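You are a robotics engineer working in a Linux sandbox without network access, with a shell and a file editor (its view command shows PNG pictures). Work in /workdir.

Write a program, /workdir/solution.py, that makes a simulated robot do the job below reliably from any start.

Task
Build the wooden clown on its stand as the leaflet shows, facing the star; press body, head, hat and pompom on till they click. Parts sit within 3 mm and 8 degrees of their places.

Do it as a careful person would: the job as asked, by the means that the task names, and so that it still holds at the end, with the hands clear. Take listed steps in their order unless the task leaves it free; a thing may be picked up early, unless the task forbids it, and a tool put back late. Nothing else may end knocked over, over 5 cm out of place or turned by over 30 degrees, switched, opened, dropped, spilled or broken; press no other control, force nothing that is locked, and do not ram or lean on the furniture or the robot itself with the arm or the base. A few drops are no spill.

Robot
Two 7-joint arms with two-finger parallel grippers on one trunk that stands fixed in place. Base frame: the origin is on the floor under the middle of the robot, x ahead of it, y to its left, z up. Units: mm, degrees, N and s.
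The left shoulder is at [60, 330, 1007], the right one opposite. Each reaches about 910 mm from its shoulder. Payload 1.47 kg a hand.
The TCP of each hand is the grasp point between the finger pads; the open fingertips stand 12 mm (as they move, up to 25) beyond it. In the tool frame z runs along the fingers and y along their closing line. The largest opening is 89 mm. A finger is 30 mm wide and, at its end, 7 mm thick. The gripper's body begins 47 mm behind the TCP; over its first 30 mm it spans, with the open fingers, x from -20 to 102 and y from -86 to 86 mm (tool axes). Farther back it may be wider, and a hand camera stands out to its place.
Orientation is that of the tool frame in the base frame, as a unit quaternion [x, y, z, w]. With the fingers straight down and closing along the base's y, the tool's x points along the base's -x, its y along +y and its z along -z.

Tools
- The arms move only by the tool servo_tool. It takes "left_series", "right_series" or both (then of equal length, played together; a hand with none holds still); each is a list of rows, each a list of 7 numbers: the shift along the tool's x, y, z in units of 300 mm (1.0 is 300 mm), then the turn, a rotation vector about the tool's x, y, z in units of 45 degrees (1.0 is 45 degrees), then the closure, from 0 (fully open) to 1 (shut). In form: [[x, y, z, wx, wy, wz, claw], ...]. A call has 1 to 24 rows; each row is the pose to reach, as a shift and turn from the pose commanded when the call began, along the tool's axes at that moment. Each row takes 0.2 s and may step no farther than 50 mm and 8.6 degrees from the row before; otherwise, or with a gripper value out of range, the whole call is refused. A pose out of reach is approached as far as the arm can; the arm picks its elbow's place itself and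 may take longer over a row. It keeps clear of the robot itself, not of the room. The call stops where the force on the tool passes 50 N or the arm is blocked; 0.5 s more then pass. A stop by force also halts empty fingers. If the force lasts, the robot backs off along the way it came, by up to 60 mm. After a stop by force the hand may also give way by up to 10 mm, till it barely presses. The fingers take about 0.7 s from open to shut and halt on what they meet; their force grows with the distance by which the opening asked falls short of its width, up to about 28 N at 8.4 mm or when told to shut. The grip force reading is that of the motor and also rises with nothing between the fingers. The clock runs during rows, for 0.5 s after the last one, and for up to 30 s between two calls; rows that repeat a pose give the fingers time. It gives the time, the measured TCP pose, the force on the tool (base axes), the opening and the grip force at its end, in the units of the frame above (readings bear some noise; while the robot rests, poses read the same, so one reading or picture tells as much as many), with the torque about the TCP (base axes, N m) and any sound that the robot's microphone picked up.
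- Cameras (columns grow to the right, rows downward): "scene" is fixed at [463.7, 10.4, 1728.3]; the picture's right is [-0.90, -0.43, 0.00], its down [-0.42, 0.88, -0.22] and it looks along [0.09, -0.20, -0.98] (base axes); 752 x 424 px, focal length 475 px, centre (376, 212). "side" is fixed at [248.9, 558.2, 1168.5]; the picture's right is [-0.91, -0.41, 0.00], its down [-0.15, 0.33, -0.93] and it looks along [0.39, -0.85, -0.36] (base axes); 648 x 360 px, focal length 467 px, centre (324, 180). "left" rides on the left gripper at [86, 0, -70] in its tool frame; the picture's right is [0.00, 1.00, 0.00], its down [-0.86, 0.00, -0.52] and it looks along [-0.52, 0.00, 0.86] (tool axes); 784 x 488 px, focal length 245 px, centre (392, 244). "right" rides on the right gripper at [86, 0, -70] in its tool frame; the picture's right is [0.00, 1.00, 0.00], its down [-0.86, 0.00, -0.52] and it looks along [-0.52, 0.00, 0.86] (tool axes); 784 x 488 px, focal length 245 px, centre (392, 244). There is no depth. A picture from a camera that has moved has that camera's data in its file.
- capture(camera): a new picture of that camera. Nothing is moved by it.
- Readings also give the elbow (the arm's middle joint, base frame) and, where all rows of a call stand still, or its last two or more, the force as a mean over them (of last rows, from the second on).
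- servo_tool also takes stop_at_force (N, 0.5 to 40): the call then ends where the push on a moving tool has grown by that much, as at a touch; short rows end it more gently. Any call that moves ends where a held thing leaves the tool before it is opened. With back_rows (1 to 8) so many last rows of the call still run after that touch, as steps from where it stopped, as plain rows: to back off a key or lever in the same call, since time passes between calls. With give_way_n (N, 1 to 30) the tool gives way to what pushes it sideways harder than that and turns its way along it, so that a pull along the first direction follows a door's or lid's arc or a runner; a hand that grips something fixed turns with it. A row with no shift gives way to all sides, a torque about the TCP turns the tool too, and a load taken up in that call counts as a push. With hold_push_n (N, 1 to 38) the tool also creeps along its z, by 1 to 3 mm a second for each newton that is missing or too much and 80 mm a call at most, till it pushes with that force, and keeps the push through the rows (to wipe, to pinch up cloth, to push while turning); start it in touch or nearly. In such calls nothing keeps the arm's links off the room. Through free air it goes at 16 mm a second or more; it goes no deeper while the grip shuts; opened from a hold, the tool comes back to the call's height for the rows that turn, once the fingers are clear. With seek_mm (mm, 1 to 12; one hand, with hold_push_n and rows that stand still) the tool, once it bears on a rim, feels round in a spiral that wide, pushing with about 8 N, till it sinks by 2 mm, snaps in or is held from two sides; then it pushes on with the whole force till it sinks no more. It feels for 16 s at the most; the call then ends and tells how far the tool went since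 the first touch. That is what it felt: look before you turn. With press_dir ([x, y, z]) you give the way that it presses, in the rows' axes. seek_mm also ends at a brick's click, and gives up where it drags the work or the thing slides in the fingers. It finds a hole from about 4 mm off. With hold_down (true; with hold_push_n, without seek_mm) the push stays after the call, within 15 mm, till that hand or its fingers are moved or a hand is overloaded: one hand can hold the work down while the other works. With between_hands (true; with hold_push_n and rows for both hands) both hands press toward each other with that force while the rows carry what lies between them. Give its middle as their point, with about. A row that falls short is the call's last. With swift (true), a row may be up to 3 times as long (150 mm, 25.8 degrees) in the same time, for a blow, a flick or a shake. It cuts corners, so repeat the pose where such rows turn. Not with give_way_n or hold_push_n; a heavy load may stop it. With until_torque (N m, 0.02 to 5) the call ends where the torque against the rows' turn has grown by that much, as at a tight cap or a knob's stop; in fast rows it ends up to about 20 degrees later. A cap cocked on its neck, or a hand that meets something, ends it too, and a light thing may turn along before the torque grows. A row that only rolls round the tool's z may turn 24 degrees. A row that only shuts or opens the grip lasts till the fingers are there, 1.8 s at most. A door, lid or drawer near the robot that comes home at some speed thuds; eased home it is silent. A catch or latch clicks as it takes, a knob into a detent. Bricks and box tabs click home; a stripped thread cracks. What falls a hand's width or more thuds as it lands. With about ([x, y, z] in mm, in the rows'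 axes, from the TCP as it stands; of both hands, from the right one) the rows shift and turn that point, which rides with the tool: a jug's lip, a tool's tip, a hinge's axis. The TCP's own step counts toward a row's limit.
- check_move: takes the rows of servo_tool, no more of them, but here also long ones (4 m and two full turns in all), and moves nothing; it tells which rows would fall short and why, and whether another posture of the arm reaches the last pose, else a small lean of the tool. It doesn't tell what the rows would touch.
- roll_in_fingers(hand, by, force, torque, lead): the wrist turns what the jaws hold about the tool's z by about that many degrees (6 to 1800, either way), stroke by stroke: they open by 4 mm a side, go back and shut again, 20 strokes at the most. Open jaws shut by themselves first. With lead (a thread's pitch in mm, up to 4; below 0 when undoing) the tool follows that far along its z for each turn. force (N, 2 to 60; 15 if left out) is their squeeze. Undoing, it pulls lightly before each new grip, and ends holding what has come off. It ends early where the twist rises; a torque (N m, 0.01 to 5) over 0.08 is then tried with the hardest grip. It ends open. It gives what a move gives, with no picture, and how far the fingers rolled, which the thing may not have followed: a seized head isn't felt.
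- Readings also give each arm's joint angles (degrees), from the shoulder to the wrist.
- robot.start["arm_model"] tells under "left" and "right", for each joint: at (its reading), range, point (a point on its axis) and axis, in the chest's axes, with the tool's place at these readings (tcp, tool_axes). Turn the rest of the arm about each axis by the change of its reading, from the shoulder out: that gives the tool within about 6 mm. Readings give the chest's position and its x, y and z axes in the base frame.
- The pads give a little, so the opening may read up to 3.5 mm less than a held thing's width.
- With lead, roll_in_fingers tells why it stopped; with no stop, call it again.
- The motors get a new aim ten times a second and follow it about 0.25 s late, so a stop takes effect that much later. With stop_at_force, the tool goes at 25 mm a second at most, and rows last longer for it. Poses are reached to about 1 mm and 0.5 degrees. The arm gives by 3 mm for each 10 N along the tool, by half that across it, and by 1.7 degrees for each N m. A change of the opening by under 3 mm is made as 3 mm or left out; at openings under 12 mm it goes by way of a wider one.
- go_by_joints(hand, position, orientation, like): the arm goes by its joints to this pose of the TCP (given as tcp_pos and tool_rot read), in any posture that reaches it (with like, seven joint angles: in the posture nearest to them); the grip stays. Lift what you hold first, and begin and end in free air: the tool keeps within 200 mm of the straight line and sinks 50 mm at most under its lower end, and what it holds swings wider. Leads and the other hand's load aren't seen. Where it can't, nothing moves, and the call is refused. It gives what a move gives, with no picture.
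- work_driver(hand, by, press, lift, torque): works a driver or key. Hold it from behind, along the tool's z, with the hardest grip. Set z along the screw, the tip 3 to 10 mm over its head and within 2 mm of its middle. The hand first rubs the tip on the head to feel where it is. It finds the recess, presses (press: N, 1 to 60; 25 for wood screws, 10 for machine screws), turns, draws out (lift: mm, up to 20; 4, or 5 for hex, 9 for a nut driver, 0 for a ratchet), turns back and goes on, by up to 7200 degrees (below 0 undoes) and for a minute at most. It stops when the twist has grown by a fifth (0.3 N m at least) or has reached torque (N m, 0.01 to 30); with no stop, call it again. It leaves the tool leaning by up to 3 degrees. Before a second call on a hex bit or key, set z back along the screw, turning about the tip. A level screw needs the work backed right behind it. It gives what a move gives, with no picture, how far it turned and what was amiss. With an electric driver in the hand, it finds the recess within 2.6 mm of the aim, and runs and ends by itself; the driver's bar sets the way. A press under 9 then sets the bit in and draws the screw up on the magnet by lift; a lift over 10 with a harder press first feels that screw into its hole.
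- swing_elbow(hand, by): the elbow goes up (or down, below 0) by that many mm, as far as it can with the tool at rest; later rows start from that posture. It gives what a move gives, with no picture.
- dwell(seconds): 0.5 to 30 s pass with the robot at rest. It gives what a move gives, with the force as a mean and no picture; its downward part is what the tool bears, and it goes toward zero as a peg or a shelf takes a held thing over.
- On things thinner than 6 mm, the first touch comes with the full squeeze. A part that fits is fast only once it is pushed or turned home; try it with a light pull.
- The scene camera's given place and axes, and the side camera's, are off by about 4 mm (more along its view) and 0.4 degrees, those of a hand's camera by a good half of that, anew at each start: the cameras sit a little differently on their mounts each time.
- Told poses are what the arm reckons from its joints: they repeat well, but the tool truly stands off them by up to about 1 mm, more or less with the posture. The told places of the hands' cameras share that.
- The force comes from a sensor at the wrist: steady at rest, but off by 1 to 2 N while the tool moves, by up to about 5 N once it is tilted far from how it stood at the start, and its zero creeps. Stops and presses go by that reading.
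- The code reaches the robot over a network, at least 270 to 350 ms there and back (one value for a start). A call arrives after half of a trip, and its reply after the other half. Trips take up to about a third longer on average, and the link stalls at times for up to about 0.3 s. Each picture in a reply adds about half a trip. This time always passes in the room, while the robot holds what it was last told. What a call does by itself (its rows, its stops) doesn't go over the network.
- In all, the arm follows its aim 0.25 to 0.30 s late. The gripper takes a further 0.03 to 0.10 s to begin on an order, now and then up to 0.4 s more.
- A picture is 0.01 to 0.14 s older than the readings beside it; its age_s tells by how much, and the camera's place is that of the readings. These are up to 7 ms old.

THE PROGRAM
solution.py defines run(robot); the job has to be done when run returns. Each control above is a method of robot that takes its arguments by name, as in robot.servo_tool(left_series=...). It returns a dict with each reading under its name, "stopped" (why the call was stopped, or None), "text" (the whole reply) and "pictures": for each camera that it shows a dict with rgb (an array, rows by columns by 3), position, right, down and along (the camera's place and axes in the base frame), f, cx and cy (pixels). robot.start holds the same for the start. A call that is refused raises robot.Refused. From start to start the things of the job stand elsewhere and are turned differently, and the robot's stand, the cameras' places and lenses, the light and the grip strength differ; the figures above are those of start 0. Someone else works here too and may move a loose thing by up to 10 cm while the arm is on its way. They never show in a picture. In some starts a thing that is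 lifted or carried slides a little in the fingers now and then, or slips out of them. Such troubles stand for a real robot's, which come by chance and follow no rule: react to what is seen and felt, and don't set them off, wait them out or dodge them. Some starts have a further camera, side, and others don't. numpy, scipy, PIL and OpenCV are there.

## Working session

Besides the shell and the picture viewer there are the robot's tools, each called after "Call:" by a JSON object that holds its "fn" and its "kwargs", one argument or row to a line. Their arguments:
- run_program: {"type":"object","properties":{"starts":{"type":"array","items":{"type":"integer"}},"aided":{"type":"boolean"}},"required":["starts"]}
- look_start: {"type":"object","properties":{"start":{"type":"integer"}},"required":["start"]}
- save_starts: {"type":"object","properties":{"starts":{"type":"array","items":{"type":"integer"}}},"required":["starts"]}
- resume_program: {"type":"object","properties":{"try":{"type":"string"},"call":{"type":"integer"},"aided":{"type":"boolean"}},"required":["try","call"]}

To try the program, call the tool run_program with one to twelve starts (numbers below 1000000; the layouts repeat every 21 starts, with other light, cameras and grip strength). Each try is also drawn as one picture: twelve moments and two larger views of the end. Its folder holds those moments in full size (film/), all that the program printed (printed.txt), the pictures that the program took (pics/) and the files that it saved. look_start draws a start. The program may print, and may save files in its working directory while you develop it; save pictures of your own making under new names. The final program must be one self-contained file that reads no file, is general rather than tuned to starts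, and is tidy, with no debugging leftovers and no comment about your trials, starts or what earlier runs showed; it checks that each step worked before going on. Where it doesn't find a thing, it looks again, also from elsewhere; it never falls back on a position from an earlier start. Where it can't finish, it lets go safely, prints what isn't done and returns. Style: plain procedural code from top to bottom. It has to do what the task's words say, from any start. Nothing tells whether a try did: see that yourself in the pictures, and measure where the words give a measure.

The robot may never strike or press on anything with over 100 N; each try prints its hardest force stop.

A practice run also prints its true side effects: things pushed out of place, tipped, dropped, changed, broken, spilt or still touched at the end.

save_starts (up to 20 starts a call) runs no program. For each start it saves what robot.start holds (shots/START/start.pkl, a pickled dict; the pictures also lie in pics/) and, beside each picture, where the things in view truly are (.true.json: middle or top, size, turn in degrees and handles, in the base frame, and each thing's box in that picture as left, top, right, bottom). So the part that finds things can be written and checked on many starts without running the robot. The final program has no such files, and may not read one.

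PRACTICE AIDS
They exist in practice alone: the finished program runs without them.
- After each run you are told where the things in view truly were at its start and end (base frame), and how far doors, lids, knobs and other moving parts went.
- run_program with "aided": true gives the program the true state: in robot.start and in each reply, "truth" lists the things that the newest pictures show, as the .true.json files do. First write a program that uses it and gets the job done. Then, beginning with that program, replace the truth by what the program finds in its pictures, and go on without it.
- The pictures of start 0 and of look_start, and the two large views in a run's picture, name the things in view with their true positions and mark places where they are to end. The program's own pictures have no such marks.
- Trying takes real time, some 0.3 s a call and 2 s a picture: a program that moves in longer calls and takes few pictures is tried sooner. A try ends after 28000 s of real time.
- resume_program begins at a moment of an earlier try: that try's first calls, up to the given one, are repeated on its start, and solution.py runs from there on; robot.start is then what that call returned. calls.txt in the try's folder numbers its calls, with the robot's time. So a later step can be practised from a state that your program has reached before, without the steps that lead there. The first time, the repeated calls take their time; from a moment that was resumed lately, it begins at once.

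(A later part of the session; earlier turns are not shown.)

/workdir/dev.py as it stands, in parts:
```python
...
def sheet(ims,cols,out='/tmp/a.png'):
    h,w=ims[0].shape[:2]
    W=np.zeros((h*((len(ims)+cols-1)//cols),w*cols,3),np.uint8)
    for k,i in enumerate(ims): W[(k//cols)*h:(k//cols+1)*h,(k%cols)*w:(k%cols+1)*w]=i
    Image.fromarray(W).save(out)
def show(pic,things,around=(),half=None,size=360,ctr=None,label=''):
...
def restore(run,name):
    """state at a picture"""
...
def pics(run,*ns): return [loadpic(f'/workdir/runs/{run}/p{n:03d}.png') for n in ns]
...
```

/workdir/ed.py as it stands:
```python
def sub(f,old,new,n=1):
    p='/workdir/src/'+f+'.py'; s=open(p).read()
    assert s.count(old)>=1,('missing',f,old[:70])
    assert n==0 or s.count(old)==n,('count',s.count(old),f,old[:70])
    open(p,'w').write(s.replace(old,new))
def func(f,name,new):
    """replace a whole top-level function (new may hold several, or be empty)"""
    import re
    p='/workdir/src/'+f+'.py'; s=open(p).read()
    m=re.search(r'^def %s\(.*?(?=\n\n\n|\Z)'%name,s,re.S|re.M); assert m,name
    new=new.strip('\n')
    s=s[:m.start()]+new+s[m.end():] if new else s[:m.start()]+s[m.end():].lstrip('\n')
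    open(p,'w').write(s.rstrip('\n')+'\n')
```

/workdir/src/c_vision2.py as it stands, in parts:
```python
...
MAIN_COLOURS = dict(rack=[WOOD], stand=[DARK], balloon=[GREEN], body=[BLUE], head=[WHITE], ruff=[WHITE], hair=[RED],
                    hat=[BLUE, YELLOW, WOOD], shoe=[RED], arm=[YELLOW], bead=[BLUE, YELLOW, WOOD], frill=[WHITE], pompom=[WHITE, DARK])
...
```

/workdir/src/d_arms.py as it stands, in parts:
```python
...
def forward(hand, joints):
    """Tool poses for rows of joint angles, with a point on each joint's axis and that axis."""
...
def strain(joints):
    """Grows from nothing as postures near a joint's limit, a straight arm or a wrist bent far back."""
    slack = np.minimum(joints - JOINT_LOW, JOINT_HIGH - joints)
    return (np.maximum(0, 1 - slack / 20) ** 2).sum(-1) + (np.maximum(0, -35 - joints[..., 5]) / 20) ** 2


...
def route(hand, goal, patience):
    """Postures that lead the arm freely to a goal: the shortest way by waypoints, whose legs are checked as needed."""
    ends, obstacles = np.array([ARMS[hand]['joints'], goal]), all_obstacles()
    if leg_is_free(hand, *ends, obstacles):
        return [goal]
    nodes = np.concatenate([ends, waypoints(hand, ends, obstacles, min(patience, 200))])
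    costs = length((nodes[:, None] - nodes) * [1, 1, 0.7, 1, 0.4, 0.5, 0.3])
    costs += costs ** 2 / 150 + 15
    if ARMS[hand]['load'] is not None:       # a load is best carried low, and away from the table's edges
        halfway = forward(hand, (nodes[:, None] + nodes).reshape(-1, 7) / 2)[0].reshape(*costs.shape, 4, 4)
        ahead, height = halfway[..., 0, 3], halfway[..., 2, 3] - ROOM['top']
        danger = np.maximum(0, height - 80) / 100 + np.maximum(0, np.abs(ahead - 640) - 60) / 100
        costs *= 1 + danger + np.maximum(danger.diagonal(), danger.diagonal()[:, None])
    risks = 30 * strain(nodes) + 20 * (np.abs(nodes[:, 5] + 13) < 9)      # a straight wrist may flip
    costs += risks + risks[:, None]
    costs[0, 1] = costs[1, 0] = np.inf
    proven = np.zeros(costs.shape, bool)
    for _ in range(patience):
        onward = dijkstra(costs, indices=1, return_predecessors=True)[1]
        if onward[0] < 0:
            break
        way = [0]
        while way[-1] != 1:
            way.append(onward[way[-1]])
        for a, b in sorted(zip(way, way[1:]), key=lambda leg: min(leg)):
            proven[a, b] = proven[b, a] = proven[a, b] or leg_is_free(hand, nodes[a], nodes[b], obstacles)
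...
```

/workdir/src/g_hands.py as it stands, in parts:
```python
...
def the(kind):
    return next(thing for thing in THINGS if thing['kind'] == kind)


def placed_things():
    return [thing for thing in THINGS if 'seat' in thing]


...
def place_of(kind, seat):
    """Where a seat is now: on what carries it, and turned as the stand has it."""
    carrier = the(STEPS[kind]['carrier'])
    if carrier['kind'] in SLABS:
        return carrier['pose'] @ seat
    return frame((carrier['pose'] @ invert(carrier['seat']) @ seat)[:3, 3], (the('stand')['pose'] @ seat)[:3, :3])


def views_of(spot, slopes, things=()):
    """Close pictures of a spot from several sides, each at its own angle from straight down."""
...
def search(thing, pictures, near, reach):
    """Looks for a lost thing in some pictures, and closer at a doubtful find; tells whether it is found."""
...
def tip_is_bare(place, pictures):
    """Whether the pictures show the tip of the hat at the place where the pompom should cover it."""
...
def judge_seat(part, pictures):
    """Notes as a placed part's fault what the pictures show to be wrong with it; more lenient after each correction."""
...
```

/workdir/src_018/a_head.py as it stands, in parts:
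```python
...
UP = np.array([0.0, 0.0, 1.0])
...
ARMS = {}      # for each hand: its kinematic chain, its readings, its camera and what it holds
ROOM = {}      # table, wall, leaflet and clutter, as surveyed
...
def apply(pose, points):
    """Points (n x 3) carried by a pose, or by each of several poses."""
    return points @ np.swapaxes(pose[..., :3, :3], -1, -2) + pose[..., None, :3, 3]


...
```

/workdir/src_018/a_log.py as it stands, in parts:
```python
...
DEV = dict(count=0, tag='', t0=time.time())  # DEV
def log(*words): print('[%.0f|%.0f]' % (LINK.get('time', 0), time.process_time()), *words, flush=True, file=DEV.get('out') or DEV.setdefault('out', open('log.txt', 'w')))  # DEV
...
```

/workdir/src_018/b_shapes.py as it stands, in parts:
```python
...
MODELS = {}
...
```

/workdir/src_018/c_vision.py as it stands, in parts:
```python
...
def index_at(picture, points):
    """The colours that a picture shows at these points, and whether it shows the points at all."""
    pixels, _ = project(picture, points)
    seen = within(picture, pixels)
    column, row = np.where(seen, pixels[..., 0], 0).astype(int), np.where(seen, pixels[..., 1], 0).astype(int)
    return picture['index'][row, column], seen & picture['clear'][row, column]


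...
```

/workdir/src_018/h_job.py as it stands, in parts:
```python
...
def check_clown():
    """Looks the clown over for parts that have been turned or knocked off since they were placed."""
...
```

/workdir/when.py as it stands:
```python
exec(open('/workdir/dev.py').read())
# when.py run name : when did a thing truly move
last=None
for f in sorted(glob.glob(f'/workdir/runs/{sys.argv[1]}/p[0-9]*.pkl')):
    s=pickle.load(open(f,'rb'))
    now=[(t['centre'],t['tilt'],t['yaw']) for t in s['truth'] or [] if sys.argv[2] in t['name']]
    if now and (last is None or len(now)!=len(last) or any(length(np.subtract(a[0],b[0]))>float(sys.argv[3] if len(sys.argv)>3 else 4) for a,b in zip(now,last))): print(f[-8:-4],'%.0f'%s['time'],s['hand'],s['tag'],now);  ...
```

```bash
cd /workdir && cat > e1.py <<'EOF'
from ed import *
sub('d_arms', """    if ARMS[hand]['load'] is not None:       # a load is best carried low, and away from the table's edges
        halfway = forward(hand, (nodes[:, None] + nodes).reshape(-1, 7) / 2)[0].reshape(*costs.shape, 4, 4)
        ahead, height = halfway[..., 0, 3], halfway[..., 2, 3] - ROOM['top']
        danger = np.maximum(0, height - 80) / 100 + np.maximum(0, np.abs(ahead - 640) - 60) / 100
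        costs *= 1 + danger + np.maximum(danger.diagonal(), danger.diagonal()[:, None])
    risks = 30 * strain(nodes) + 20 * (np.abs(nodes[:, 5] + 13) < 9)      # a straight wrist may flip
""", """    risks = 30 * strain(nodes) + 20 * (np.abs(nodes[:, 5] + 13) < 9)      # a straight wrist may flip
    if ARMS[hand]['load'] is not None:       # a load is best carried low, and away from the table's edges
        ahead, _, height = (forward(hand, nodes)[0][:, :3, 3] - ROOM['top'] * UP).T
        risks += np.maximum(0, height - 80) / 3 + np.maximum(0, np.abs(ahead - 640) - 60) / 3
""")
EOF
./py e1.py; ./lg 018_start28 0 | cut -c1-150
```

```text
[97|42] == shoe pick right tilt 53 
[144|42] == shoe mount right tilt 53 
[184|46] SEAT shoe side 0.6 height -0.2 tilt 1.4 spin -2.4 None TRUE [ 14.9 -10.2 21. ] tilt 0 yaw -3
[184|47] == shoe pick right tilt 0 
[210|48] == shoe mount right tilt 0 
[260|52] SEAT shoe side 0.3 height 0.2 tilt 1.4 spin -1.1 None TRUE [-15.6 -9.5 21. ] tilt 0 yaw 0
[260|60] == frill pick right tilt 15 
[290|61] == frill mount right tilt 15 
[336|66] SEAT frill side 1.0 height 0.3 tilt 0.5 spin 0.0 None TRUE [-14.3 0.4 31. ] tilt 0 yaw 10
[336|68] == frill pick right tilt 60 
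[363|69] == frill mount right tilt 60 
[393|72] SEAT frill side 0.7 height 0.1 tilt 0.5 spin 0.0 None TRUE [16.2 0.3 31. ] tilt 0 yaw -109
[393|76] == bead pick right tilt 0 
[422|77] == bead mount right tilt 0 
[470|81] SEAT bead side 0.4 height -0.1 tilt 0.3 spin 0.0 None TRUE [15.2 -0.3 47. ] tilt 0 yaw 49
[470|83] == bead pick right tilt 15 
[497|84] == bead mount right tilt 15 
[540|89] SEAT bead side 0.8 height 0.1 tilt 0.6 spin 0.0 None TRUE [-14.3 0.4 47. ] tilt 0 yaw 154
[540|92] == body pick right tilt 67 
[573|94] == body mount right tilt 32 
[629|99] HEARD snap
[629|99] pressed F [-4.2 -0.5 16.3] moved [-0.3 0.3 -2.8] asked [ -3.7 -1.7 -15.4] CLICK
[635|100] SEAT body side 0.2 height 0.1 tilt 0.0 spin 0.7 None TRUE [ 0. 0. 97.] tilt 0 yaw 0
[672|109] == arm pick left tilt 27 
[696|109] == arm pass right tilt 30 
[724|114] == arm pass left tilt 73 
[748|117] SETBACK the arm has slid in the fingers
[748|120] == arm pass left tilt 60 
[777|123] SETBACK the arm has slid in the fingers
[777|126] == arm pass left tilt 86 
[813|130] == arm pass right tilt 105 
[850|135] == arm pass left tilt 38 
[864|138] HEARD thud
[867|138] SETBACK the arm slipped out of the right hand
[887|140] found again arm [ 754.1 -149.8 747. ] score 1.46 <err [ 1.3 -2. -1.7] tilt 160/162 yaw 1>
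[911|144] == arm pick left tilt 40 
[928|144] == arm mount left tilt 74 
[951|148] SETBACK the arm has slid in the fingers
[951|148] == arm mount left tilt 76 
[996|152] SETBACK the arm missed its peg
[1044|159] found again arm [ 568.2 -175.9 747.1] score 1.73 <err [0.3 0.3 0. ] tilt 91/90 yaw 0>
[1065|162] == arm pick right tilt 3 
[1082|163] == arm mount right tilt 91 
[1121|168] SEAT arm side 0.3 height -1.0 tilt 1.6 spin -0.2 None TRUE [-37.2 0.5 100. ] tilt 6 yaw 178
[1151|174] == arm pick right tilt 46 
[1174|174] == arm pass left tilt 35 
[1203|178] SETBACK the arm has slid in the fingers
[1203|179] == arm mount left tilt 38 
[1251|183] SEAT arm side 0.4 height 0.4 tilt 3.8 spin -0.9 None TRUE [ 38.1 -0.1 100. ] tilt 6 yaw 0
[1251|186] == ruff pick right tilt 45 
[1279|186] == ruff mount right tilt 45 
[1322|190] SEAT ruff side 0.6 height 0.0 tilt 1.3 spin 0.0 None TRUE [ 1.3 -0.5 117. ] tilt 1 yaw 115
[1354|196] == head pick left tilt 43 
[1383|199] == head mount left tilt 75 
[1412|203] SETBACK the head has slid in the fingers
[1412|204] == head mount left tilt 78 
[1470|209] HEARD snap
[1470|209] pressed F [ 0.6 -0.1 12.9] moved [ 0.9 -0.1 -6.4] asked [ -1.5 0.6 -17.6] CLICK
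[1475|209] SEAT head side 0.6 height -0.8 tilt 2.2 spin 1.8 is not checked TRUE [ -0.7 -3.5 151. ] tilt 2 yaw 0
[1502|212] SEAT head side 0.5 height -1.2 tilt 2.2 spin 0.4 None TRUE [ -0.7 -3.5 151. ] tilt 2 yaw 0
[1502|216] == hair pick left tilt 45 
[1528|216] == hair mount left tilt 45 
[1567|220] SEAT hair side 0.3 height -0.3 tilt 0.4 spin 0.0 None TRUE [ -0.5 -1.3 165. ] tilt 2 yaw -3
[1567|223] == hat pick right tilt 15 
[1593|224] == hat mount right tilt 15 
[1661|229] pressed F [-1.8 -1.1 43.8] moved [-1. -1.8 -1.3] asked [ -9.2 -5.6 -39.6] 
[1667|229] SEAT hat side 1.6 height 0.5 tilt 2.5 spin 0.0 has not clicked TRUE [ -2.1 2.4 187. ] tilt 2 yaw 77
[1691|230] SEAT hat side 1.4 height 0.9 tilt 2.4 spin 0.0 has not clicked TRUE [ -2.1 2.4 187. ] tilt 2 yaw 77
[1709|231] HEARD snap
[1709|231] pressed F [-0.7 0.2 6.4] moved [ 0. 0.2 -1.6] asked [-0.3 -0.2 -6.6] CLICK
[1726|232] SEAT hat side 1.2 height -0.1 tilt 2.3 spin 0.0 None TRUE [ -2.1 2.4 186. ] tilt 2 yaw 77
[1748|237] == pompom pick right tilt 30 
[1768|237] == pompom mount right tilt 30 
[1805|241] HEARD snap
[1805|241] pressed F [-0.4 0.3 6.7] moved [ 0.2 0.8 -1.6] asked [-0.3 0. -6.6] CLICK
[1810|242] SEAT pompom side 0.5 height -0.5 tilt 0.1 spin 0.0 leans TRUE [ -1.2 2.8 203. ] tilt 2 yaw -170
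[1839|244] SEAT pompom side 0.2 height -0.6 tilt 0.4 spin 0.0 leans TRUE [ -1.2 2.8 203. ] tilt 2 yaw -170
[1883|251] SEAT pompom side 0.3 height -0.7 tilt 0.3 spin 0.0 None TRUE [ 0. 0. 203.] tilt 0 yaw -170
[1883|269] == balloon pick right tilt 41 
[1922|270] == balloon mount right tilt 45 
[2008|275] SETBACK the balloon missed its peg
[2008|275] == balloon mount right tilt 48 
[2058|280] SEAT balloon side 0.9 height 0.6 tilt 1.8 spin 0.0 None TRUE [42.1 26.7 60. ] tilt 2 yaw 128
[2090|283] SEAT balloon side 1.0 height 0.7 tilt 1.5 spin 0.0 None TRUE [42.1 26.7 60. ] tilt 2 yaw 128
[2090|283] SEAT head side 0.3 height -1.1 tilt 0.2 spin 0.5 None TRUE [ 0.2 -3.2 151. ] tilt 0 yaw 0
[2090|284] SEAT shoe side 0.5 height 0.6 tilt 0.2 spin -2.6 None TRUE [14.5 -9.2 20. ] tilt 0 yaw -3
[2090|284] SEAT shoe side 0.5 height -0.4 tilt 1.2 spin -0.4 None TRUE [-15.6 -9.5 20. ] tilt 0 yaw 0
[2090|284] SEAT arm side 0.8 height 0.5 tilt 4.7 spin -2.8 None TRUE [ 37.1 -1.2 100. ] tilt 6 yaw -3
[2090|285] SEAT arm side 0.6 height 0.4 tilt 3.5 spin -4.6 sits askew TRUE [-37.1 1.2 100. ] tilt 6 yaw 175
[2090|286] SEAT pompom side 0.2 height -0.7 tilt 0.1 spin 0.0 None TRUE [ 0. 0. 203.] tilt 0 yaw -171
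[2124|289] SEAT arm side 0.6 height 1.2 tilt 4.2 spin -5.3 sits askew TRUE [-37.1 1.2 100. ] tilt 6 yaw 175
[2179|297] SEAT arm side 0.2 height 1.9 tilt 5.0 spin -0.5 None TRUE [-37.7 -0.1 100. ] tilt 6 yaw 179
[2205|300] SEAT balloon side 0.1 height 0.6 tilt 2.0 spin 0.0 None TRUE [42.4 25.8 60. ] tilt 2 yaw 128
[2205|301] SEAT head side 0.1 height -1.2 tilt 0.1 spin 0.5 None TRUE [ 0.2 -3.2 151. ] tilt 0 yaw 0
[2205|301] SEAT shoe side 0.5 height 0.1 tilt 1.1 spin -3.2 None TRUE [14.5 -9.2 20. ] tilt 0 yaw -3
[2205|302] SEAT shoe side 0.3 height 0.1 tilt 0.3 spin -1.0 None TRUE [-15.6 -9.5 20. ] tilt 0 yaw 0
[2205|302] SEAT arm side 0.7 height -0.1 tilt 4.3 spin -2.8 None TRUE [ 37.1 -1.2 100. ] tilt 6 yaw -3
[2205|303] SEAT arm side 0.4 height 0.7 tilt 4.5 spin -1.2 None TRUE [-37.7 -0.1 100. ] tilt 6 yaw 179
[2205|304] SEAT pompom side 0.3 height -0.7 tilt 0.1 spin 0.0 is off its peg TRUE [ 0. 0. 203.] tilt 0 yaw -171
[2227|306] SEAT pompom side 0.2 height -0.6 tilt 0.6 spin 0.0 None TRUE [ 0. 0. 203.] tilt 0 yaw -171
```

```bash
cd /workdir && ./lg 018_start39 0 700 | cut -c1-150; for r in 41 34 24; do echo $r; ./lg 018_start$r 0 | grep -E "SETBACK|SEAT.*(askew|leans|peg|click|checked)" | cut -c1-150; done
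```

```text
[727|137] == body mount left tilt 15 
[788|141] HEARD snap
[788|141] pressed F [-1.6 0.7 15.8] moved [ 0.3 0.2 -1.6] asked [ -3.5 1. -17.6] CLICK
[794|141] SEAT body side 0.6 height -0.1 tilt 0.1 spin -0.1 None TRUE [ 0. 0. 97.] tilt 0 yaw 0
[825|147] == arm pick right tilt 11 
[842|147] == arm mount right tilt 67 
[881|152] SEAT arm side 0.3 height 0.5 tilt 3.2 spin 0.6 None TRUE [ 37.2 -0.1 100. ] tilt 6 yaw 0
[913|158] == arm pick left tilt 4 
[932|159] == arm pass right tilt 102 
[964|163] == arm pass left tilt 61 
[1000|166] SETBACK the arm has slid in the fingers
[1000|166] == arm mount left tilt 60 
[1040|171] SETBACK the arm has slid in the fingers
[1040|171] == arm mount left tilt 61 
[1066|173] SETBACK the arm has slid in the fingers
[1066|175] == arm pass right tilt 105 
[1104|179] == arm pass left tilt 61 
[1136|182] SETBACK the left hand got no hold of the arm
[1136|184] == arm pass left tilt 30 
[1158|187] SETBACK the arm has slid in the fingers
[1158|189] == arm pass left tilt 45 
[1190|192] == arm mount left tilt 45 
[1225|195] SETBACK the arm has slid in the fingers
[1225|195] == arm mount left tilt 47 
[1275|198] SETBACK the arm missed its peg
[1275|199] == arm mount left tilt 36 
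[1322|203] SEAT arm side 0.6 height 0.3 tilt 3.8 spin 0.5 None TRUE [-38.2 0. 100. ] tilt 6 yaw -179
[1322|208] == ruff pick right tilt 45 
[1351|209] == ruff mount right tilt 45 
[1393|213] SEAT ruff side 0.7 height 0.7 tilt 0.1 spin 0.0 None TRUE [ 0.1 -1. 117. ] tilt 0 yaw 80
[1425|228] == head pick right tilt 11 
[1452|228] == head pass left tilt 15 
[1480|232] == head mount left tilt 15 
[1546|238] HEARD snap
[1546|238] pressed F [-0.2 -0.5 6. ] moved [ 0.1 0. -4.8] asked [ -1. 0.5 -11. ] CLICK
[1550|239] SEAT head side 0.8 height 0.2 tilt 0.4 spin 0.2 None TRUE [ -0.8 -2.1 151. ] tilt 0 yaw 1
[1550|243] == hair pick right tilt 45 
[1578|244] == hair mount right tilt 45 
[1622|248] SEAT hair side 1.0 height -0.1 tilt 1.6 spin 0.0 None TRUE [ -1. -0.1 165. ] tilt 0 yaw -46
[1622|252] == hat pick right tilt 15 
[1655|255] == hat mount right tilt 15 
[1694|259] HEARD snap
[1694|259] pressed F [-0.2 -0.2 4.9] moved [ 0.6 -0.4 -1.4] asked [-0.4 0. -6.6] CLICK
[1699|260] SEAT hat side 0.9 height 0.5 tilt 1.3 spin 0.0 None TRUE [ -1.1 0.9 186. ] tilt 1 yaw -75
[1723|266] == pompom pick right tilt 45 
[1749|266] == pompom mount right tilt 45 
[1790|271] HEARD snap
[1790|271] pressed F [ 0. -1.1 2.1] moved [-0. -0.6 -0.9] asked [-0.1 -0.1 -4.4] CLICK
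[1796|272] SEAT pompom side 0.3 height -0.7 tilt 0.2 spin 0.0 None TRUE [ -1.1 0.9 203. ] tilt 1 yaw -107
[1796|292] == balloon pick right tilt 41 
[1844|294] == balloon mount right tilt 45 
[1899|300] SEAT balloon side 1.0 height 3.0 tilt 4.8 spin 0.0 sits askew TRUE [42.7 24.6 60. ] tilt 5 yaw 109
[1924|301] SEAT balloon side 0.7 height 1.3 tilt 4.9 spin 0.0 None TRUE [42.7 24.6 60. ] tilt 5 yaw 109
[1952|305] SEAT balloon side 0.8 height 1.3 tilt 4.6 spin 0.0 None TRUE [42.7 24.6 60. ] tilt 5 yaw 109
[1952|305] SEAT head side 0.6 height -1.0 tilt 0.4 spin 0.2 None TRUE [ -0.8 -2.1 151. ] tilt 1 yaw 1
[1952|306] SEAT shoe side 0.5 height 1.0 tilt 0.6 spin -1.1 None TRUE [-15.1 -9.6 20. ] tilt 0 yaw 0
[1952|306] SEAT shoe side 0.3 height 0.3 tilt 0.7 spin -1.4 None TRUE [15.1 -9.5 20. ] tilt 0 yaw 0
[1952|306] SEAT arm side 0.2 height 0.8 tilt 5.6 spin 0.6 None TRUE [ 37.1 0.9 100. ] tilt 6 yaw 1
[1952|307] SEAT arm side 1.5 height 0.1 tilt 2.8 spin 1.1 None TRUE [-38.2 0. 100. ] tilt 6 yaw -179
[1952|307] SEAT pompom side 0.1 height -0.7 tilt 0.1 spin 0.0 None TRUE [ -1.1 0.9 203. ] tilt 1 yaw -106
41
[1633|224] SEAT pompom side 0.1 height -0.9 tilt 0.2 spin 0.0 is off its peg TRUE [ -1. 0. 203.] tilt 0 yaw -115
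34
[151|63] SETBACK the left hand got no hold of the shoe
[292|84] SETBACK the shoe is not where it was
[862|171] SETBACK the arm has slid in the fingers
[1413|243] SEAT pompom side 0.2 height -0.9 tilt 0.2 spin 0.0 leans TRUE [ -2.9 -2.2 203. ] tilt 3 yaw 149
[1436|246] SEAT pompom side 0.4 height -0.9 tilt 0.5 spin 0.0 leans TRUE [ -2.9 -2.2 203. ] tilt 3 yaw 149
[1621|285] SEAT arm side 1.9 height 1.6 tilt 7.4 spin 13.7 sits askew TRUE [-37.8 -4. 99. ] tilt 7 yaw -166
[1621|285] SEAT arm side 1.5 height 2.3 tilt 5.8 spin -11.1 sits askew TRUE [ 37.2 -3.1 100. ] tilt 6 yaw -11
[1621|286] SEAT pompom side 0.3 height -0.8 tilt 0.0 spin 0.0 is off its peg TRUE [ 0. 0. 203.] tilt 1 yaw 149
[1656|290] SEAT arm side 1.9 height 1.7 tilt 5.5 spin 13.9 sits askew TRUE [-37.8 -4. 99. ] tilt 7 yaw -166
[1730|300] SEAT arm side 1.2 height 0.5 tilt 5.3 spin -10.2 sits askew TRUE [ 37.2 -3.7 100. ] tilt 6 yaw -11
[1821|315] SEAT pompom side 0.2 height -0.8 tilt 0.0 spin 0.0 is off its peg TRUE [ 0. 0. 203.] tilt 0 yaw 149
24
[1100|172] SETBACK the head has slid in the fingers
[1276|197] SEAT head side 1.6 height 2.6 tilt 3.6 spin 3.5 has not clicked TRUE [ -1. -1. 155.] tilt 3 yaw 4
[1312|200] SEAT head side 3.3 height 3.4 tilt 3.4 spin 3.8 sits askew TRUE [ -1. -1. 155.] tilt 3 yaw 4
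[1634|239] SEAT pompom side 0.2 height -0.4 tilt 0.1 spin 0.0 leans TRUE [ -3. 0.8 203. ] tilt 2 yaw -133
[1661|241] SEAT pompom side 0.1 height -0.7 tilt 0.1 spin 0.0 leans TRUE [ -3. 0.8 203. ] tilt 2 yaw -133
[1829|276] SEAT arm side 0.5 height 0.7 tilt 7.0 spin -12.9 sits askew TRUE [ 37.2 -4.7 100. ] tilt 7 yaw -13
[1858|280] SEAT arm side 0.2 height 2.7 tilt 7.5 spin -13.0 sits askew TRUE [ 37.2 -4.7 100. ] tilt 7 yaw -13
```

```bash
cd /workdir && cat > t1.py <<'EOF'
from dev import *
import re
DEV['out']=open('/dev/null','w')
ims=[]
for run in ['018_start34','018_start41','018_start28','018_start24','018_start39']:
    L=open(f'runs/{run}/log.txt').read().split('\n')
    for i,l in enumerate(L):
        if 'SEAT pompom' in l:
            ns=[]
            for x in L[i::-1]:
                m=re.search(r'picture p(\d+)',x)
                if m: ns.append(int(m[1]))
                if len(ns)==3: break
            restore(run,'p%03d'%ns[0]); ps=pics(run,*ns)
            pom=the('pompom')
            if 'seat' not in pom: continue
            place=place_of('pompom',pom['seat'])
            points=apply(place, np.mgrid[-1:2:2, -1:2:2, 0:5:2].reshape(3, -1).T)
            out=[]
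            for p in ps:
                index,seen=index_at(p,points); out.append(MODELS['colours'][index[seen]][:, MAIN_COLOURS['hat']].mean(0).round(2) if seen.any() else None)
                if 'off its' in l:
                    im=show(p,[pom],half=22,size=260,label='%s %s'%(run[-2:],p['name'][-7:-4])); ims.append(im)
            print(run,l.split('|')[0],'OFF' if 'off its' in l else '',out)
sheet(ims,6)
EOF
./py t1.py
```

```text
018_start34 [1413  [array([0.  , 0.  , 0.02], dtype=float32), array([0.  , 0.  , 0.01], dtype=float32), array([0.  , 0.  , 0.02], dtype=float32)]
018_start34 [1436  [array([0.  , 0.  , 0.02], dtype=float32), array([0.  , 0.  , 0.01], dtype=float32), array([0.  , 0.  , 0.01], dtype=float32)]
018_start34 [1484  [array([0.  , 0.  , 0.02], dtype=float32), array([0.  , 0.  , 0.01], dtype=float32), array([0.  , 0.  , 0.02], dtype=float32)]
018_start34 [1621 OFF [None, None, array([0.57, 0.  , 0.01], dtype=float32)]
018_start34 [1799  [array([0.  , 0.  , 0.01], dtype=float32), array([0.  , 0.  , 0.02], dtype=float32), array([0.  , 0.  , 0.02], dtype=float32)]
018_start34 [1821 OFF [None, None, array([0.52, 0.  , 0.02], dtype=float32)]
018_start34 [1842  [array([0.  , 0.  , 0.01], dtype=float32), array([0.  , 0.  , 0.02], dtype=float32), array([0.  , 0.  , 0.02], dtype=float32)]
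018_start41 [1478  [array([0.06, 0.  , 0.01], dtype=float32), array([0.  , 0.  , 0.01], dtype=float32), array([0.15, 0.  , 0.02], dtype=float32)]
018_start41 [1633 OFF [None, array([0.36, 0.  , 0.01], dtype=float32), array([0.62, 0.  , 0.  ], dtype=float32)]
018_start41 [1654  [array([0.01, 0.  , 0.01], dtype=float32), array([0.01, 0.  , 0.01], dtype=float32), array([0.  , 0.  , 0.02], dtype=float32)]
018_start28 [1810  [array([0.  , 0.  , 0.02], dtype=float32), array([0.01, 0.  , 0.01], dtype=float32), array([0.01, 0.  , 0.12], dtype=float32)]
018_start28 [1839  [array([0.01, 0.  , 0.01], dtype=float32), array([0.  , 0.  , 0.02], dtype=float32), array([0.  , 0.  , 0.02], dtype=float32)]
018_start28 [1883  [array([0.01, 0.  , 0.01], dtype=float32), array([0.  , 0.  , 0.01], dtype=float32), array([0.  , 0.  , 0.02], dtype=float32)]
018_start28 [2090  [None, array([0.36, 0.  , 0.03], dtype=float32), None]
018_start28 [2205 OFF [None, array([0.47, 0.  , 0.01], dtype=float32), array([0.54, 0.01, 0.16], dtype=float32)]
018_start28 [2227  [array([0.01, 0.  , 0.01], dtype=float32), array([0.  , 0.  , 0.01], dtype=float32), array([0.  , 0.  , 0.01], dtype=float32)]
018_start24 [1634  [array([0.01, 0.  , 0.02], dtype=float32), array([0.01, 0.  , 0.01], dtype=float32), array([0.06, 0.  , 0.06], dtype=float32)]
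018_start24 [1661  [array([0.  , 0.  , 0.01], dtype=float32), array([0.01, 0.  , 0.02], dtype=float32), array([0.01, 0.  , 0.01], dtype=float32)]
018_start24 [1709  [array([0.  , 0.  , 0.01], dtype=float32), array([0.01, 0.  , 0.01], dtype=float32), array([0.01, 0.  , 0.01], dtype=float32)]
018_start24 [1829  [None, array([0.01, 0.02, 0.29], dtype=float32), None]
018_start24 [1930  [array([0.01, 0.  , 0.01], dtype=float32), array([0.37, 0.01, 0.15], dtype=float32), None]
018_start39 [1796  [array([0.33, 0.  , 0.02], dtype=float32), array([0.01, 0.  , 0.01], dtype=float32), array([0.34, 0.  , 0.01], dtype=float32)]
018_start39 [1952  [None, None, None]
```

View /tmp/a.png

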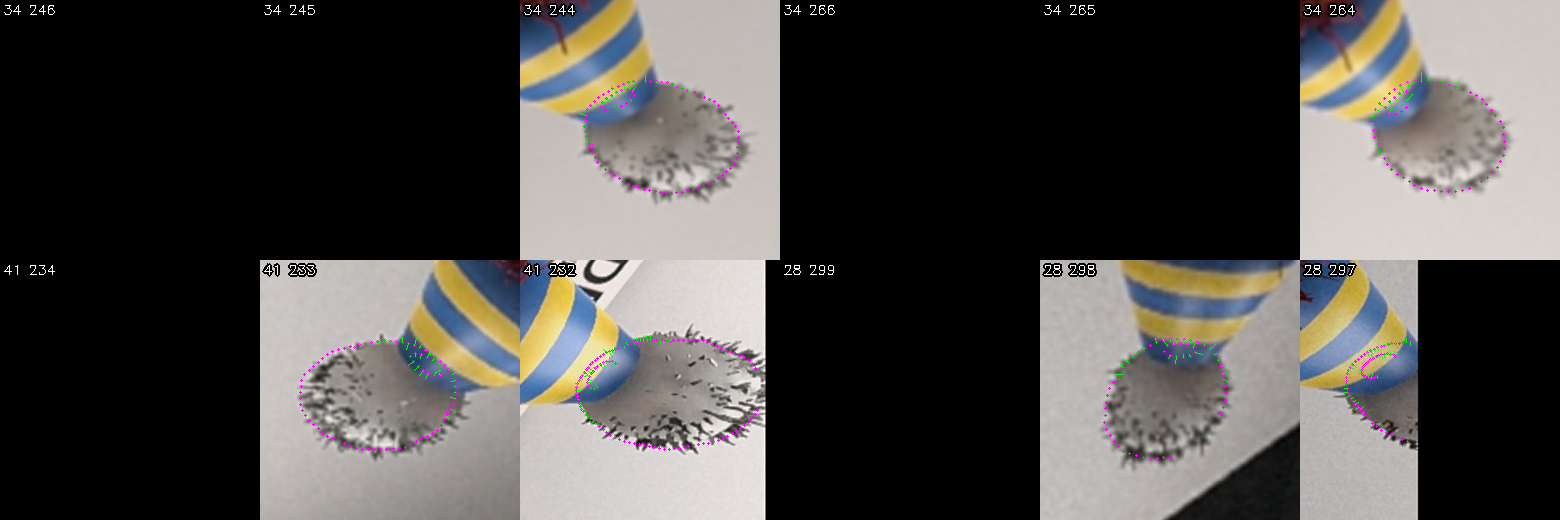

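```bash
cd /workdir && cat > e1.py <<'EOF'
from ed import *
func('g_hands','tip_is_bare','''def tip_is_bare(place, pictures):
    """Whether the pictures from above show the tip of the hat at the place where the pompom should cover it."""
    points, shares = apply(place, np.mgrid[-1:2:2, -1:2:2, 1:6:2].reshape(3, -1).T), []
    for picture in pictures:
        index, seen = index_at(picture, points)
        seen &= picture['pose'][2, 3] > place[2, 3]
        shares += list(MODELS['colours'][index[seen]][:, MAIN_COLOURS['hat']].sum(1))
    return sum(shares) > 0.35 * len(shares)
''')
func('h_job','check_clown','''def check_clown():
    """Looks the clown over for parts that have been turned or knocked off since they were placed."""
    DEV['tag'] = 'check'  # DEV
    middle = 97 if 'seat' in the('body') else 40
    for kinds, height, slopes in ((('pompom',), 180, (65, 65)), (('shoe', 'arm', 'head', 'balloon'), middle, (70, 70, 45))):
        parts = [part for part in placed_things() if part['kind'] in kinds]
        pictures = views_of(the('stand')['pose'][:3, 3] + height * UP, slopes, parts) if parts else []
        for part in parts if pictures else []:
            part['corrections'] = 1
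            judge_seat(part, pictures)
''')
EOF
./py e1.py; ./lg 018_start34 1 1436 1625 | cut -c1-200; ./py when.py 018_start34 "clown arm" | tail -20
```

```text
[1436|245] lean [ -2.9 -3. 201.9] supports 0.82/342 0.81/1103 TRUE [ -2.9 -2.2 203. ] size [17.0, 17.0, 16.0] tilt 3 yaw 149
[1436|246] fitted pompom 0.68/213 <err [-0.5 1. -1.2] tilt 1/3 yaw 0> stand 0.82/248 <err [-0.8 0.6 -0.1] tilt 0/0 yaw -0> hat 0.84/611 <err [-1. 0.4 -1. ] tilt 3/3 yaw 0> 
[1436|246] hanging support 0.68 against 0.68 <err [-0.5 1.1 -1.3] tilt 5/3 yaw 0>
[1436|246] SEAT pompom side 0.4 height -0.9 tilt 0.5 spin 0.0 leans TRUE [ -2.9 -2.2 203. ] size [17.0, 17.0, 16.0] tilt 3 yaw 149
[1436|249] plan touch hat left cost 4.3 tilt 87
[1436|249] route left by [0, np.int32(65), np.int32(1)] of 192 tries 8
[1449|249] still there? hat support 0.90 of 136 moved [0.7 0.6 0. ] [ 0.3 0. -0.2] <err [-0.3 1. -1. ] tilt 3/3 yaw 0>
[1456|249] gripped hat opening 28.8 of 29.0
[1461|250] route left by [0, np.int32(2), np.int32(45), np.int32(1)] of 54 tries 14
[1470|251] route left by [0, np.int32(53), np.int32(1)] of 58 tries 3
[1477|251] route left by [0, np.int32(2), np.int32(38), np.int32(1)] of 57 tries 10
[1484|252] lean [ 1.5 -0.5 202.1] supports 0.84/252 0.80/1181 TRUE [ 1.1 -0.9 203. ] size [17.0, 17.0, 16.0] tilt 1 yaw 149
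[1484|252] fitted pompom 0.70/223 <err [-0.8 0.6 -1. ] tilt 1/1 yaw 0> stand 0.88/172 <err [-0.3 1.5 -0.3] tilt 0/0 yaw -0> hat 0.84/671 <err [-0.3 0.5 -0.9] tilt 1/1 yaw 0> 
[1484|252] hanging support 0.71 against 0.70 <err [-0.8 0.6 -1.2] tilt 5/1 yaw 0>
[1484|252] SEAT pompom side 0.2 height -0.9 tilt 0.6 spin 0.0 None TRUE [ 1.1 -0.9 203. ] size [17.0, 17.0, 16.0] tilt 1 yaw 149
[1484|273] plan balloon right total 0.6 first 0.6 grips 436 140
[1484|273] == balloon pick right tilt 41 width 4.9
[1512|273] route right by [0, np.int32(90), np.int32(109), np.int32(1)] of 121 tries 10
[1521|273] still there? balloon support 0.95 of 89 moved [-1.4 -0.8 0. ] [-0.1 0.1 1.6] <err [-0.7 0.5 -0.1] tilt 5/4 yaw 0>
[1528|273] gripped balloon opening 4.7 of 4.9
[1531|274] hold balloon 1 support 0.93 of 90 score 1.27 shift [ 1. 0.1 -1.2] turn [-0.1 0.2 -0.2] <err [-0.6 0.9 1.1] tilt 1/1 yaw 0> 
[1531|274] == balloon mount right tilt 45 width 4.9
[1531|275] route right by [0, np.int32(19), np.int32(50), np.int32(1)] of 147 tries 54
[1541|275] still there? stand support 0.72 of 25 moved [ 1. -0.9 0. ] [-0. -0. 0.5] <err [ 0.7 0.5 -0.3] tilt 0/0 yaw 0>
[1541|276] route left by [0, np.int32(47), np.int32(1)] of 55 tries 4
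[1549|277] route left by [0, np.int32(30), np.int32(5), np.int32(1)] of 52 tries 13
[1558|277] hold balloon 3 support 0.87 of 159 score 1.47 shift [ 0.5 0.1 -0.3] turn [-0. 1. -0.1] <err [-0.3 0.6 -0.1] tilt 1/1 yaw 0> 
[1558|277] fitted balloon 0.88/158 <err [-0.2 0.6 0.3] tilt 1/1 yaw 0> stand 0.91/226 <err [ 0.7 0.6 -0.4] tilt 0/0 yaw -0> 
[1558|277] line up: shift [ 0.7 -1.7 -10.4] swing 1.1
[1562|278] hold balloon 2 support 0.88 of 145 score 1.31 shift [ 1. -0.2 -1. ] turn [ 0.5 -0.6 0.4] <err [0.2 0.1 2.3] tilt 1/0 yaw 0> 
[1562|278] fitted balloon 0.90/146 <err [-0.1 0.1 2.6] tilt 1/0 yaw 0> stand 0.89/111 <err [ 0.3 0.7 -0.4] tilt 0/0 yaw -0> 
[1562|278] line up: shift [-0.4 -0.1 -2.4] swing 1.2
[1566|278] hold balloon 2 support 0.86 of 148 score 1.29 shift [-0.1 0.2 0.3] turn [-0.5 0.2 -0.4] <err [0.2 0.4 2. ] tilt 1/1 yaw 0> 
[1566|278] fitted balloon 0.86/149 <err [0.1 0.5 2.3] tilt 0/1 yaw 0> stand 0.87/108 <err [ 0.3 0.7 -0.5] tilt 0/0 yaw -0> 
[1566|278] line up: shift [-0.2 -0.6 0.2] swing 0.4
[1572|278] entered at tap 0
[1575|279] hold balloon 2 support 0.78 of 138 score 1.20 shift [0.4 0.2 0.5] turn [-0.3 -0.2 -0.1] <err [0.2 0.5 2.1] tilt 0/1 yaw 0> 
[1575|279] fitted balloon 0.78/137 <err [0.3 0.5 2.4] tilt 0/1 yaw 0> stand 0.86/107 <err [ 0.4 0.1 -0.5] tilt 0/0 yaw -0> 
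[1575|279] descended balloon side 1.6 height 3.0 of 0 tilt 0.6 spin 0.0 hand [0.7 1.4 2.9] F [-1.1 0.6 1.1]
[1579|279] hold balloon 2 support 0.78 of 140 score 1.18 shift [-0.1 -0.1 0.2] turn [ 0.1 -0. 0.2] <err [0.8 0.2 2.2] tilt 0/1 yaw 0> 
[1579|279] fitted balloon 0.79/139 <err [0.8 0.2 2.5] tilt 0/1 yaw 0> stand 0.87/104 <err [ 0.4 0. -0.6] tilt 0/0 yaw -0> 
[1579|279] descended balloon side 1.3 height 3.2 of 0 tilt 0.4 spin 0.0 hand [0.2 1. 2.8] F [-0.1 1.5 2.2]
[1582|280] hold balloon 2 support 0.77 of 140 score 1.16 shift [-0.1 0. 0.2] turn [ 0.1 -0. 0.2] <err [1.1 1.2 2.3] tilt 0/1 yaw 0> 
[1582|280] fitted balloon 0.78/140 <err [1.1 1.1 2.6] tilt 0/1 yaw 0> stand 0.88/106 <err [ 0.3 0. -0.6] tilt 0/0 yaw -0> 
[1582|280] descended balloon side 1.5 height 3.2 of 0 tilt 0.3 spin 0.0 hand [0.6 0.9 2.8] F [-0.4 1.3 2.5]
[1590|280] fitted balloon 0.90/270 <err [-0.3 -0.7 1.2] tilt 5/5 yaw 0> stand 0.92/144 <err [ 0.8 -0.7 -0.6] tilt 0/0 yaw 0> 
[1590|280] SEAT balloon side 1.5 height 2.0 tilt 5.2 spin 0.0 None TRUE [39.8 24.1 60. ] size [27.0, 27.0, 115.0] tilt 5 yaw 138
[1597|281] route left by [0, np.int32(2), np.int32(1)] of 57 tries 2
[1604|282] route left by [0, np.int32(51), np.int32(49), np.int32(1)] of 55 tries 12
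[1614|283] route left by [0, np.int32(36), np.int32(1)] of 50 tries 5
[1621|283] fitted balloon 0.36/374 <err [-0.7 -2.6 -1.9] tilt 2/5 yaw 0> stand 0.90/224 <err [-0.2 0.7 -0.6] tilt 0/0 yaw -0> 
[1621|283] hanging support 0.89 against 0.36 <err [-0.4 0.9 -0.1] tilt 5/5 yaw 0>
[1621|283] SEAT balloon side 0.6 height 0.8 tilt 5.1 spin 0.0 None TRUE [39.8 24.1 60. ] size [27.0, 27.0, 115.0] tilt 5 yaw 138
[1621|284] fitted head 0.60/237 <err [-0.1 0.3 -1.2] tilt 0/1 yaw -0> stand 0.93/220 <err [-0.3 0.6 -0.8] tilt 0/0 yaw -0> body 0.76/223 <err [-0. 1.1 -2.4] tilt 2/0 yaw -0> 
[1621|284] hanging support 0.59 against 0.60 <err [ 0.1 0.2 -1.4] tilt 2/1 yaw -0>
[1621|284] SEAT head side 1.5 height 0.6 tilt 0.4 spin -1.0 None TRUE [ 0.2 -3. 151. ] size [46.0, 52.0, 60.0] tilt 1 yaw -1
[1621|284] fitted shoe 0.91/182 <err [-0.6 1.1 0.7] tilt 1/0 yaw -0> stand 0.92/219 <err [-0.2 0.7 -0.8] tilt 0/0 yaw -0> 
[1621|284] SEAT shoe side 0.5 height 0.1 tilt 0.9 spin -1.0 None TRUE [ 14.6 -10.3 20. ] size [23.0, 41.0, 13.0] tilt 0 yaw -1
[1621|284] fitted shoe 0.88/81 <err [-0.9 1.6 0.3] tilt 1/0 yaw 0> stand 0.93/221 <err [-0.2 0.7 -0.8] tilt 0/0 yaw -0> 
[1621|284] SEAT shoe side 0.5 height -0.3 tilt 0.7 spin 0.2 None TRUE [-15.5 -9.8 20. ] size [23.0, 41.0, 13.0] tilt 0 yaw 0
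[1621|285] fitted arm 0.49/236 <err [ 1.6 -2. -0.2] tilt 4/7 yaw -3> stand 0.93/222 <err [-0.3 0.7 -0.8] tilt 0/0 yaw -0> body 0.78/223 <err [-0.2 1.3 -2.5] tilt 2/0 yaw -1> 
[1621|285] hanging support 0.74 against 0.49 <err [0.2 0.2 0.1] tilt 7/7 yaw -0>
[1621|285] SEAT arm side 1.9 height 1.6 tilt 7.4 spin 13.7 sits askew TRUE [-37.8 -4. 99. ] size [52.0, 16.0, 25.0] tilt 7 yaw -166
[1621|285] fitted arm 0.79/422 <err [-1.3 0.9 0.1] tilt 6/6 yaw -0> stand 0.94/215 <err [-0.2 0.6 -0.9] tilt 0/0 yaw -0> body 0.80/221 <err [-0.1 1.3 -2.3] tilt 3/0 yaw -0> 
[1621|285] SEAT arm side 1.5 height 2.3 tilt 5.8 spin -11.1 sits askew TRUE [ 37.2 -3.1 100. ] size [52.0, 16.0, 25.0] tilt 6 yaw -11
[1621|286] lean [ 0.9 -0.5 202.8] supports 0.77/418 0.66/640 TRUE [ 0. 0. 203.] size [17.0, 17.0, 16.0] tilt 1 yaw 149
[1621|286] fitted pompom 0.18/60 <err [-1. 0.6 -1.2] tilt 0/1 yaw 0> stand 0.92/218 <err [-0.2 0.6 -1. ] tilt 0/0 yaw -0> hat 0.87/199 <err [-0.9 0.4 -1.1] tilt 0/1 yaw 0> 
[1621|286] hanging support 0.17 against 0.18 <err [-1.3 1.7 3. ] tilt 10/1 yaw 0>
[1621|286] SEAT pompom side 0.3 height -0.8 tilt 0.0 spin 0.0 is off its peg TRUE [ 0. 0. 203.] size [17.0, 17.0, 16.0] tilt 1 yaw 149
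[1621|287] route left by [0, np.int32(5), np.int32(29), np.int32(1)] of 57 tries 21
p001 18 right  [([613.0, 35.0, 747.0], 90, 71.0), ([628.0, 109.0, 758.0], 7, 97.0)]
p117 835 right arm pick [([614.0, 37.0, 782.0], 90, 71.0), ([628.0, 109.0, 758.0], 7, 97.0)]
p118 850 right arm pass [([624.0, -204.0, 822.0], 43, -24.0), ([628.0, 109.0, 758.0], 7, 97.0)]
p120 862 right arm pass [([624.0, -207.0, 819.0], 43, -25.0), ([628.0, 109.0, 758.0], 7, 97.0)]
p122 876 left arm mount [([715.0, 11.0, 866.0], 4, -4.0), ([628.0, 109.0, 758.0], 7, 97.0)]
p126 896 right arm mount [([716.0, 11.0, 855.0], 2, -3.0), ([628.0, 109.0, 758.0], 7, 97.0)]
p130 910 right arm mount [([714.0, 11.0, 842.0], 14, -4.0), ([628.0, 109.0, 758.0], 7, 97.0)]
p138 965 left arm pick [([714.0, 11.0, 840.0], 6, -3.0), ([627.0, 109.0, 793.0], 8, 98.0)]
p139 972 left arm mount [([714.0, 11.0, 840.0], 6, -3.0), ([639.0, 14.0, 866.0], 4, 176.0)]
p143 993 right arm mount [([714.0, 11.0, 840.0], 6, -3.0), ([638.0, 16.0, 856.0], 3, 177.0)]
p145 1000 right arm mount [([713.0, 11.0, 840.0], 6, -2.0), ([638.0, 15.0, 842.0], 3, 176.0)]
p188 1250 right hair mount [([712.0, 15.0, 840.0], 6, 8.0), ([638.0, 18.0, 840.0], 6, 167.0)]
p258 1762 left check [([715.0, 9.0, 840.0], 6, -3.0), ([640.0, 13.0, 840.0], 4, 179.0)]
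```

```bash
cd /workdir && ./lg 018_start39 1 900 1325 | grep -E "==|hold|gripped|SETBACK|descended|line up|plan|entered" | cut -c1-190
```

```text
[913|158] plan arm left total 21.0 first 2.4 grips 4434 130
[913|158] == arm pick left tilt 4 width 13.6
[930|159] gripped arm opening 13.5 of 13.6
[932|159] hold arm 1 support 0.70 of 152 score 1.19 shift [-0.5 -0. 0.3] turn [ 0.1 0.3 -1.5] <err [-1.1 -1.1 -0.9] tilt 64/68 yaw 4> marked 0.64
[932|159] == arm pass right tilt 102 width 15.0
[953|162] hold arm 2 support 0.77 of 248 score 1.30 shift [-0.1 -0.1 -0.2] turn [ 0.8 1. -1. ] <err [-1.4 0.2 -1.5] tilt 99/103 yaw 4> marked 0.58
[960|162] gripped arm opening 16.4 of 15.0
[964|163] hold arm 2 support 0.80 of 215 score 1.42 shift [0.6 0.1 0.4] turn [ 0.9 0.8 -0.7] <err [-1.6 1.2 -1.2] tilt 100/103 yaw 2> marked 0.07
[964|163] == arm pass left tilt 61 width 13.6
[988|165] hold arm 2 support 0.84 of 219 score 1.48 shift [ 0.3 0. -0.1] turn [-0.1 0.3 -0.7] <err [0.1 1.3 0.5] tilt 57/55 yaw -1> marked 0.51
[996|165] gripped arm opening 13.3 of 13.6
[1000|166] hold arm 2 support 0.69 of 191 score 1.10 shift [ 0.4 -0.3 0.5] turn [ 6. 0.3 10.4] <err [-0.4 2.1 -0.2] tilt 56/55 yaw -2> LOOSE SLID marked 0.00
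[1000|166] SETBACK the arm has slid in the fingers
[1000|166] plan arm left total 0.3 first 0.0 grips 4507 1
[1000|166] == arm mount left tilt 60 width 13.6
[1035|170] hold arm 3 support 0.69 of 328 score 1.23 shift [ 0.3 -0.2 -0.2] turn [ 0.3 -0.8 0.9] <err [0.6 1.5 1.9] tilt 1/3 yaw -1> marked 0.79
[1035|170] line up: shift [ 0.3 0.3 -10.6] swing 2.2
[1040|171] hold arm 2 support 0.66 of 191 score 1.11 shift [ 0. 0.4 -0.1] turn [ -9.1 0.8 -16.5] <err [-0.7 1.8 1.6] tilt 19/2 yaw -1> SLID marked 0.57
[1040|171] SETBACK the arm has slid in the fingers
[1040|171] plan arm left total 0.1 first 0.0 grips 4453 1
[1040|171] == arm mount left tilt 61 width 13.6
[1066|173] hold arm 3 support 0.77 of 351 score 1.35 shift [-0.2 -0.4 0.2] turn [ 9.1 -0.2 16.7] <err [-0.3 0.5 1.4] tilt 19/19 yaw -0> SLID marked 0.23
[1066|173] SETBACK the arm has slid in the fingers
[1066|175] plan arm left total 19.6 first 0.0 grips 4439 122
[1066|175] == arm pass right tilt 105 width 15.0
[1093|179] hold arm 2 support 0.72 of 168 score 1.17 shift [ 0.1 0.1 -0.3] turn [ 0.4 -0.3 -0.1] <err [0.5 2.1 0.8] tilt 27/29 yaw -2> marked 0.40
[1100|179] gripped arm opening 16.9 of 15.0
[1104|179] hold arm 2 support 0.86 of 188 score 1.41 shift [-0.3 -0.1 -0.3] turn [ 0.2 -0.2 -0.1] <err [0.2 2. 0.6] tilt 27/29 yaw -1> marked 0.01
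[1104|179] == arm pass left tilt 61 width 13.6
[1124|182] hold arm 2 support 0.88 of 175 score 1.46 shift [-0.1 -0. 0.1] turn [0.5 0. 0. ] <err [-0.4 2.2 0.1] tilt 35/36 yaw -1> marked 0.07
[1133|182] gripped arm opening 0.0 of 13.6
[1136|182] SETBACK the left hand got no hold of the arm
[1136|184] plan arm right total 8.3 first 0.0 grips 4433 123
[1136|184] == arm pass left tilt 30 width 13.6
[1158|187] hold arm 2 support 0.86 of 196 score 1.39 shift [-3.1 0.2 -1.8] turn [ 1.8 -9.6 -6.9] <err [-0.6 1.4 -0.7] tilt 48/50 yaw 1> LOOSE SLID marked 0.27
[1158|187] SETBACK the arm has slid in the fingers
[1158|189] plan arm right total 8.2 first 0.0 grips 4491 128
[1158|189] == arm pass left tilt 45 width 13.6
[1180|191] hold arm 2 support 0.73 of 201 score 1.22 shift [-0.1 0.1 -0.1] turn [ 0.1 0.5 -0.2] <err [ 0.4 1.7 -0. ] tilt 58/60 yaw -3> marked 0.55
[1187|191] gripped arm opening 13.3 of 13.6
[1190|192] hold arm 2 support 0.74 of 205 score 1.20 shift [1. 0.1 0.1] turn [0.2 0.4 0.2] <err [ 0.4 1.7 -0.9] tilt 58/60 yaw -2> marked 0.69
[1190|192] == arm mount left tilt 45 width 13.6
[1222|194] hold arm 3 support 0.79 of 381 score 1.38 shift [ 0.1 -0.1 -0.1] turn [ 0.3 -0.1 0.1] <err [0.2 0.8 1.2] tilt 0/2 yaw -1> marked 0.66
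[1222|194] line up: shift [ -0.4 -0.4 -10.4] swing 1.3
[1225|195] hold arm 2 support 0.67 of 234 score 1.15 shift [ 0.2 0.3 -0.2] turn [-8.8 0.7 -8.4] <err [-1. 1.6 2.1] tilt 12/3 yaw -0> LOOSE SLID marked 0.55
[1225|195] SETBACK the arm has slid in the fingers
[1225|195] plan arm left total 0.1 first 0.0 grips 4433 1
[1225|195] == arm mount left tilt 47 width 13.6
[1256|197] hold arm 3 support 0.73 of 425 score 1.30 shift [-0. -0.1 0.1] turn [ 0.2 -0.1 0.3] <err [-0.7 1.3 1.6] tilt 0/11 yaw -0> marked 0.29
[1256|197] line up: shift [-0.2 0. -9.9] swing 0.8
[1259|197] hold arm 2 support 0.77 of 235 score 1.21 shift [ 0.1 -0. -0. ] turn [-0.8 0.8 -0.1] <err [-0.9 1. 0.8] tilt 1/11 yaw -0> marked -0.04
[1259|198] line up: shift [-0.5 0.1 0.3] swing 1.1
[1269|198] entered at tap 0
[1271|198] hold arm 2 support 0.72 of 185 score 1.15 shift [ 2.4 0.2 -0.1] turn [-6.1 16.7 -2.2] <err [1.1 1.7 1.9] tilt 16/21 yaw -1> LOOSE SLID marked 0.01
[1271|198] descended arm side 2.9 height 10.8 of 0 tilt 16.3 spin -7.1 hand [2.1 0.1 4.8] F [-0.6 0.9 2.3]
[1275|198] SETBACK the arm missed its peg
[1275|199] plan arm left total 0.2 first 0.0 grips 4417 1
[1275|199] == arm mount left tilt 36 width 13.6
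[1305|201] hold arm 3 support 0.75 of 380 score 1.31 shift [-0.7 -0.1 0.9] turn [-1.2 -1.3 -0.3] <err [0.1 0.9 1.7] tilt 2/6 yaw -2> marked 0.68
[1305|202] line up: shift [-0.9 -0.2 -8.8] swing 3.2
[1309|202] hold arm 2 support 0.76 of 216 score 1.21 shift [ 0.2 0. -0.1] turn [0.1 0.1 0.2] <err [0.1 0.9 1.1] tilt 0/3 yaw -2> marked 0.18
[1309|202] line up: shift [-0.2 1.1 -0. ] swing 0.4
[1315|202] entered at tap 0
[1316|203] hold arm 2 support 0.70 of 185 score 1.09 shift [-0.1 -0.1 -0.1] turn [ 2.2 -0. -0. ] <err [0.7 0.7 1.5] tilt 2/3 yaw -1> marked 0.00
[1316|203] descended arm side 0.9 height 0.2 of 0 tilt 1.7 spin 0.9 hand [-0.1 -0. 0.1] F [-0.1 1.1 0. ]
[1322|208] plan ruff right total 1.1 first 1.1 grips 192 20
[1322|208] == ruff pick right tilt 45 width 53.0
```

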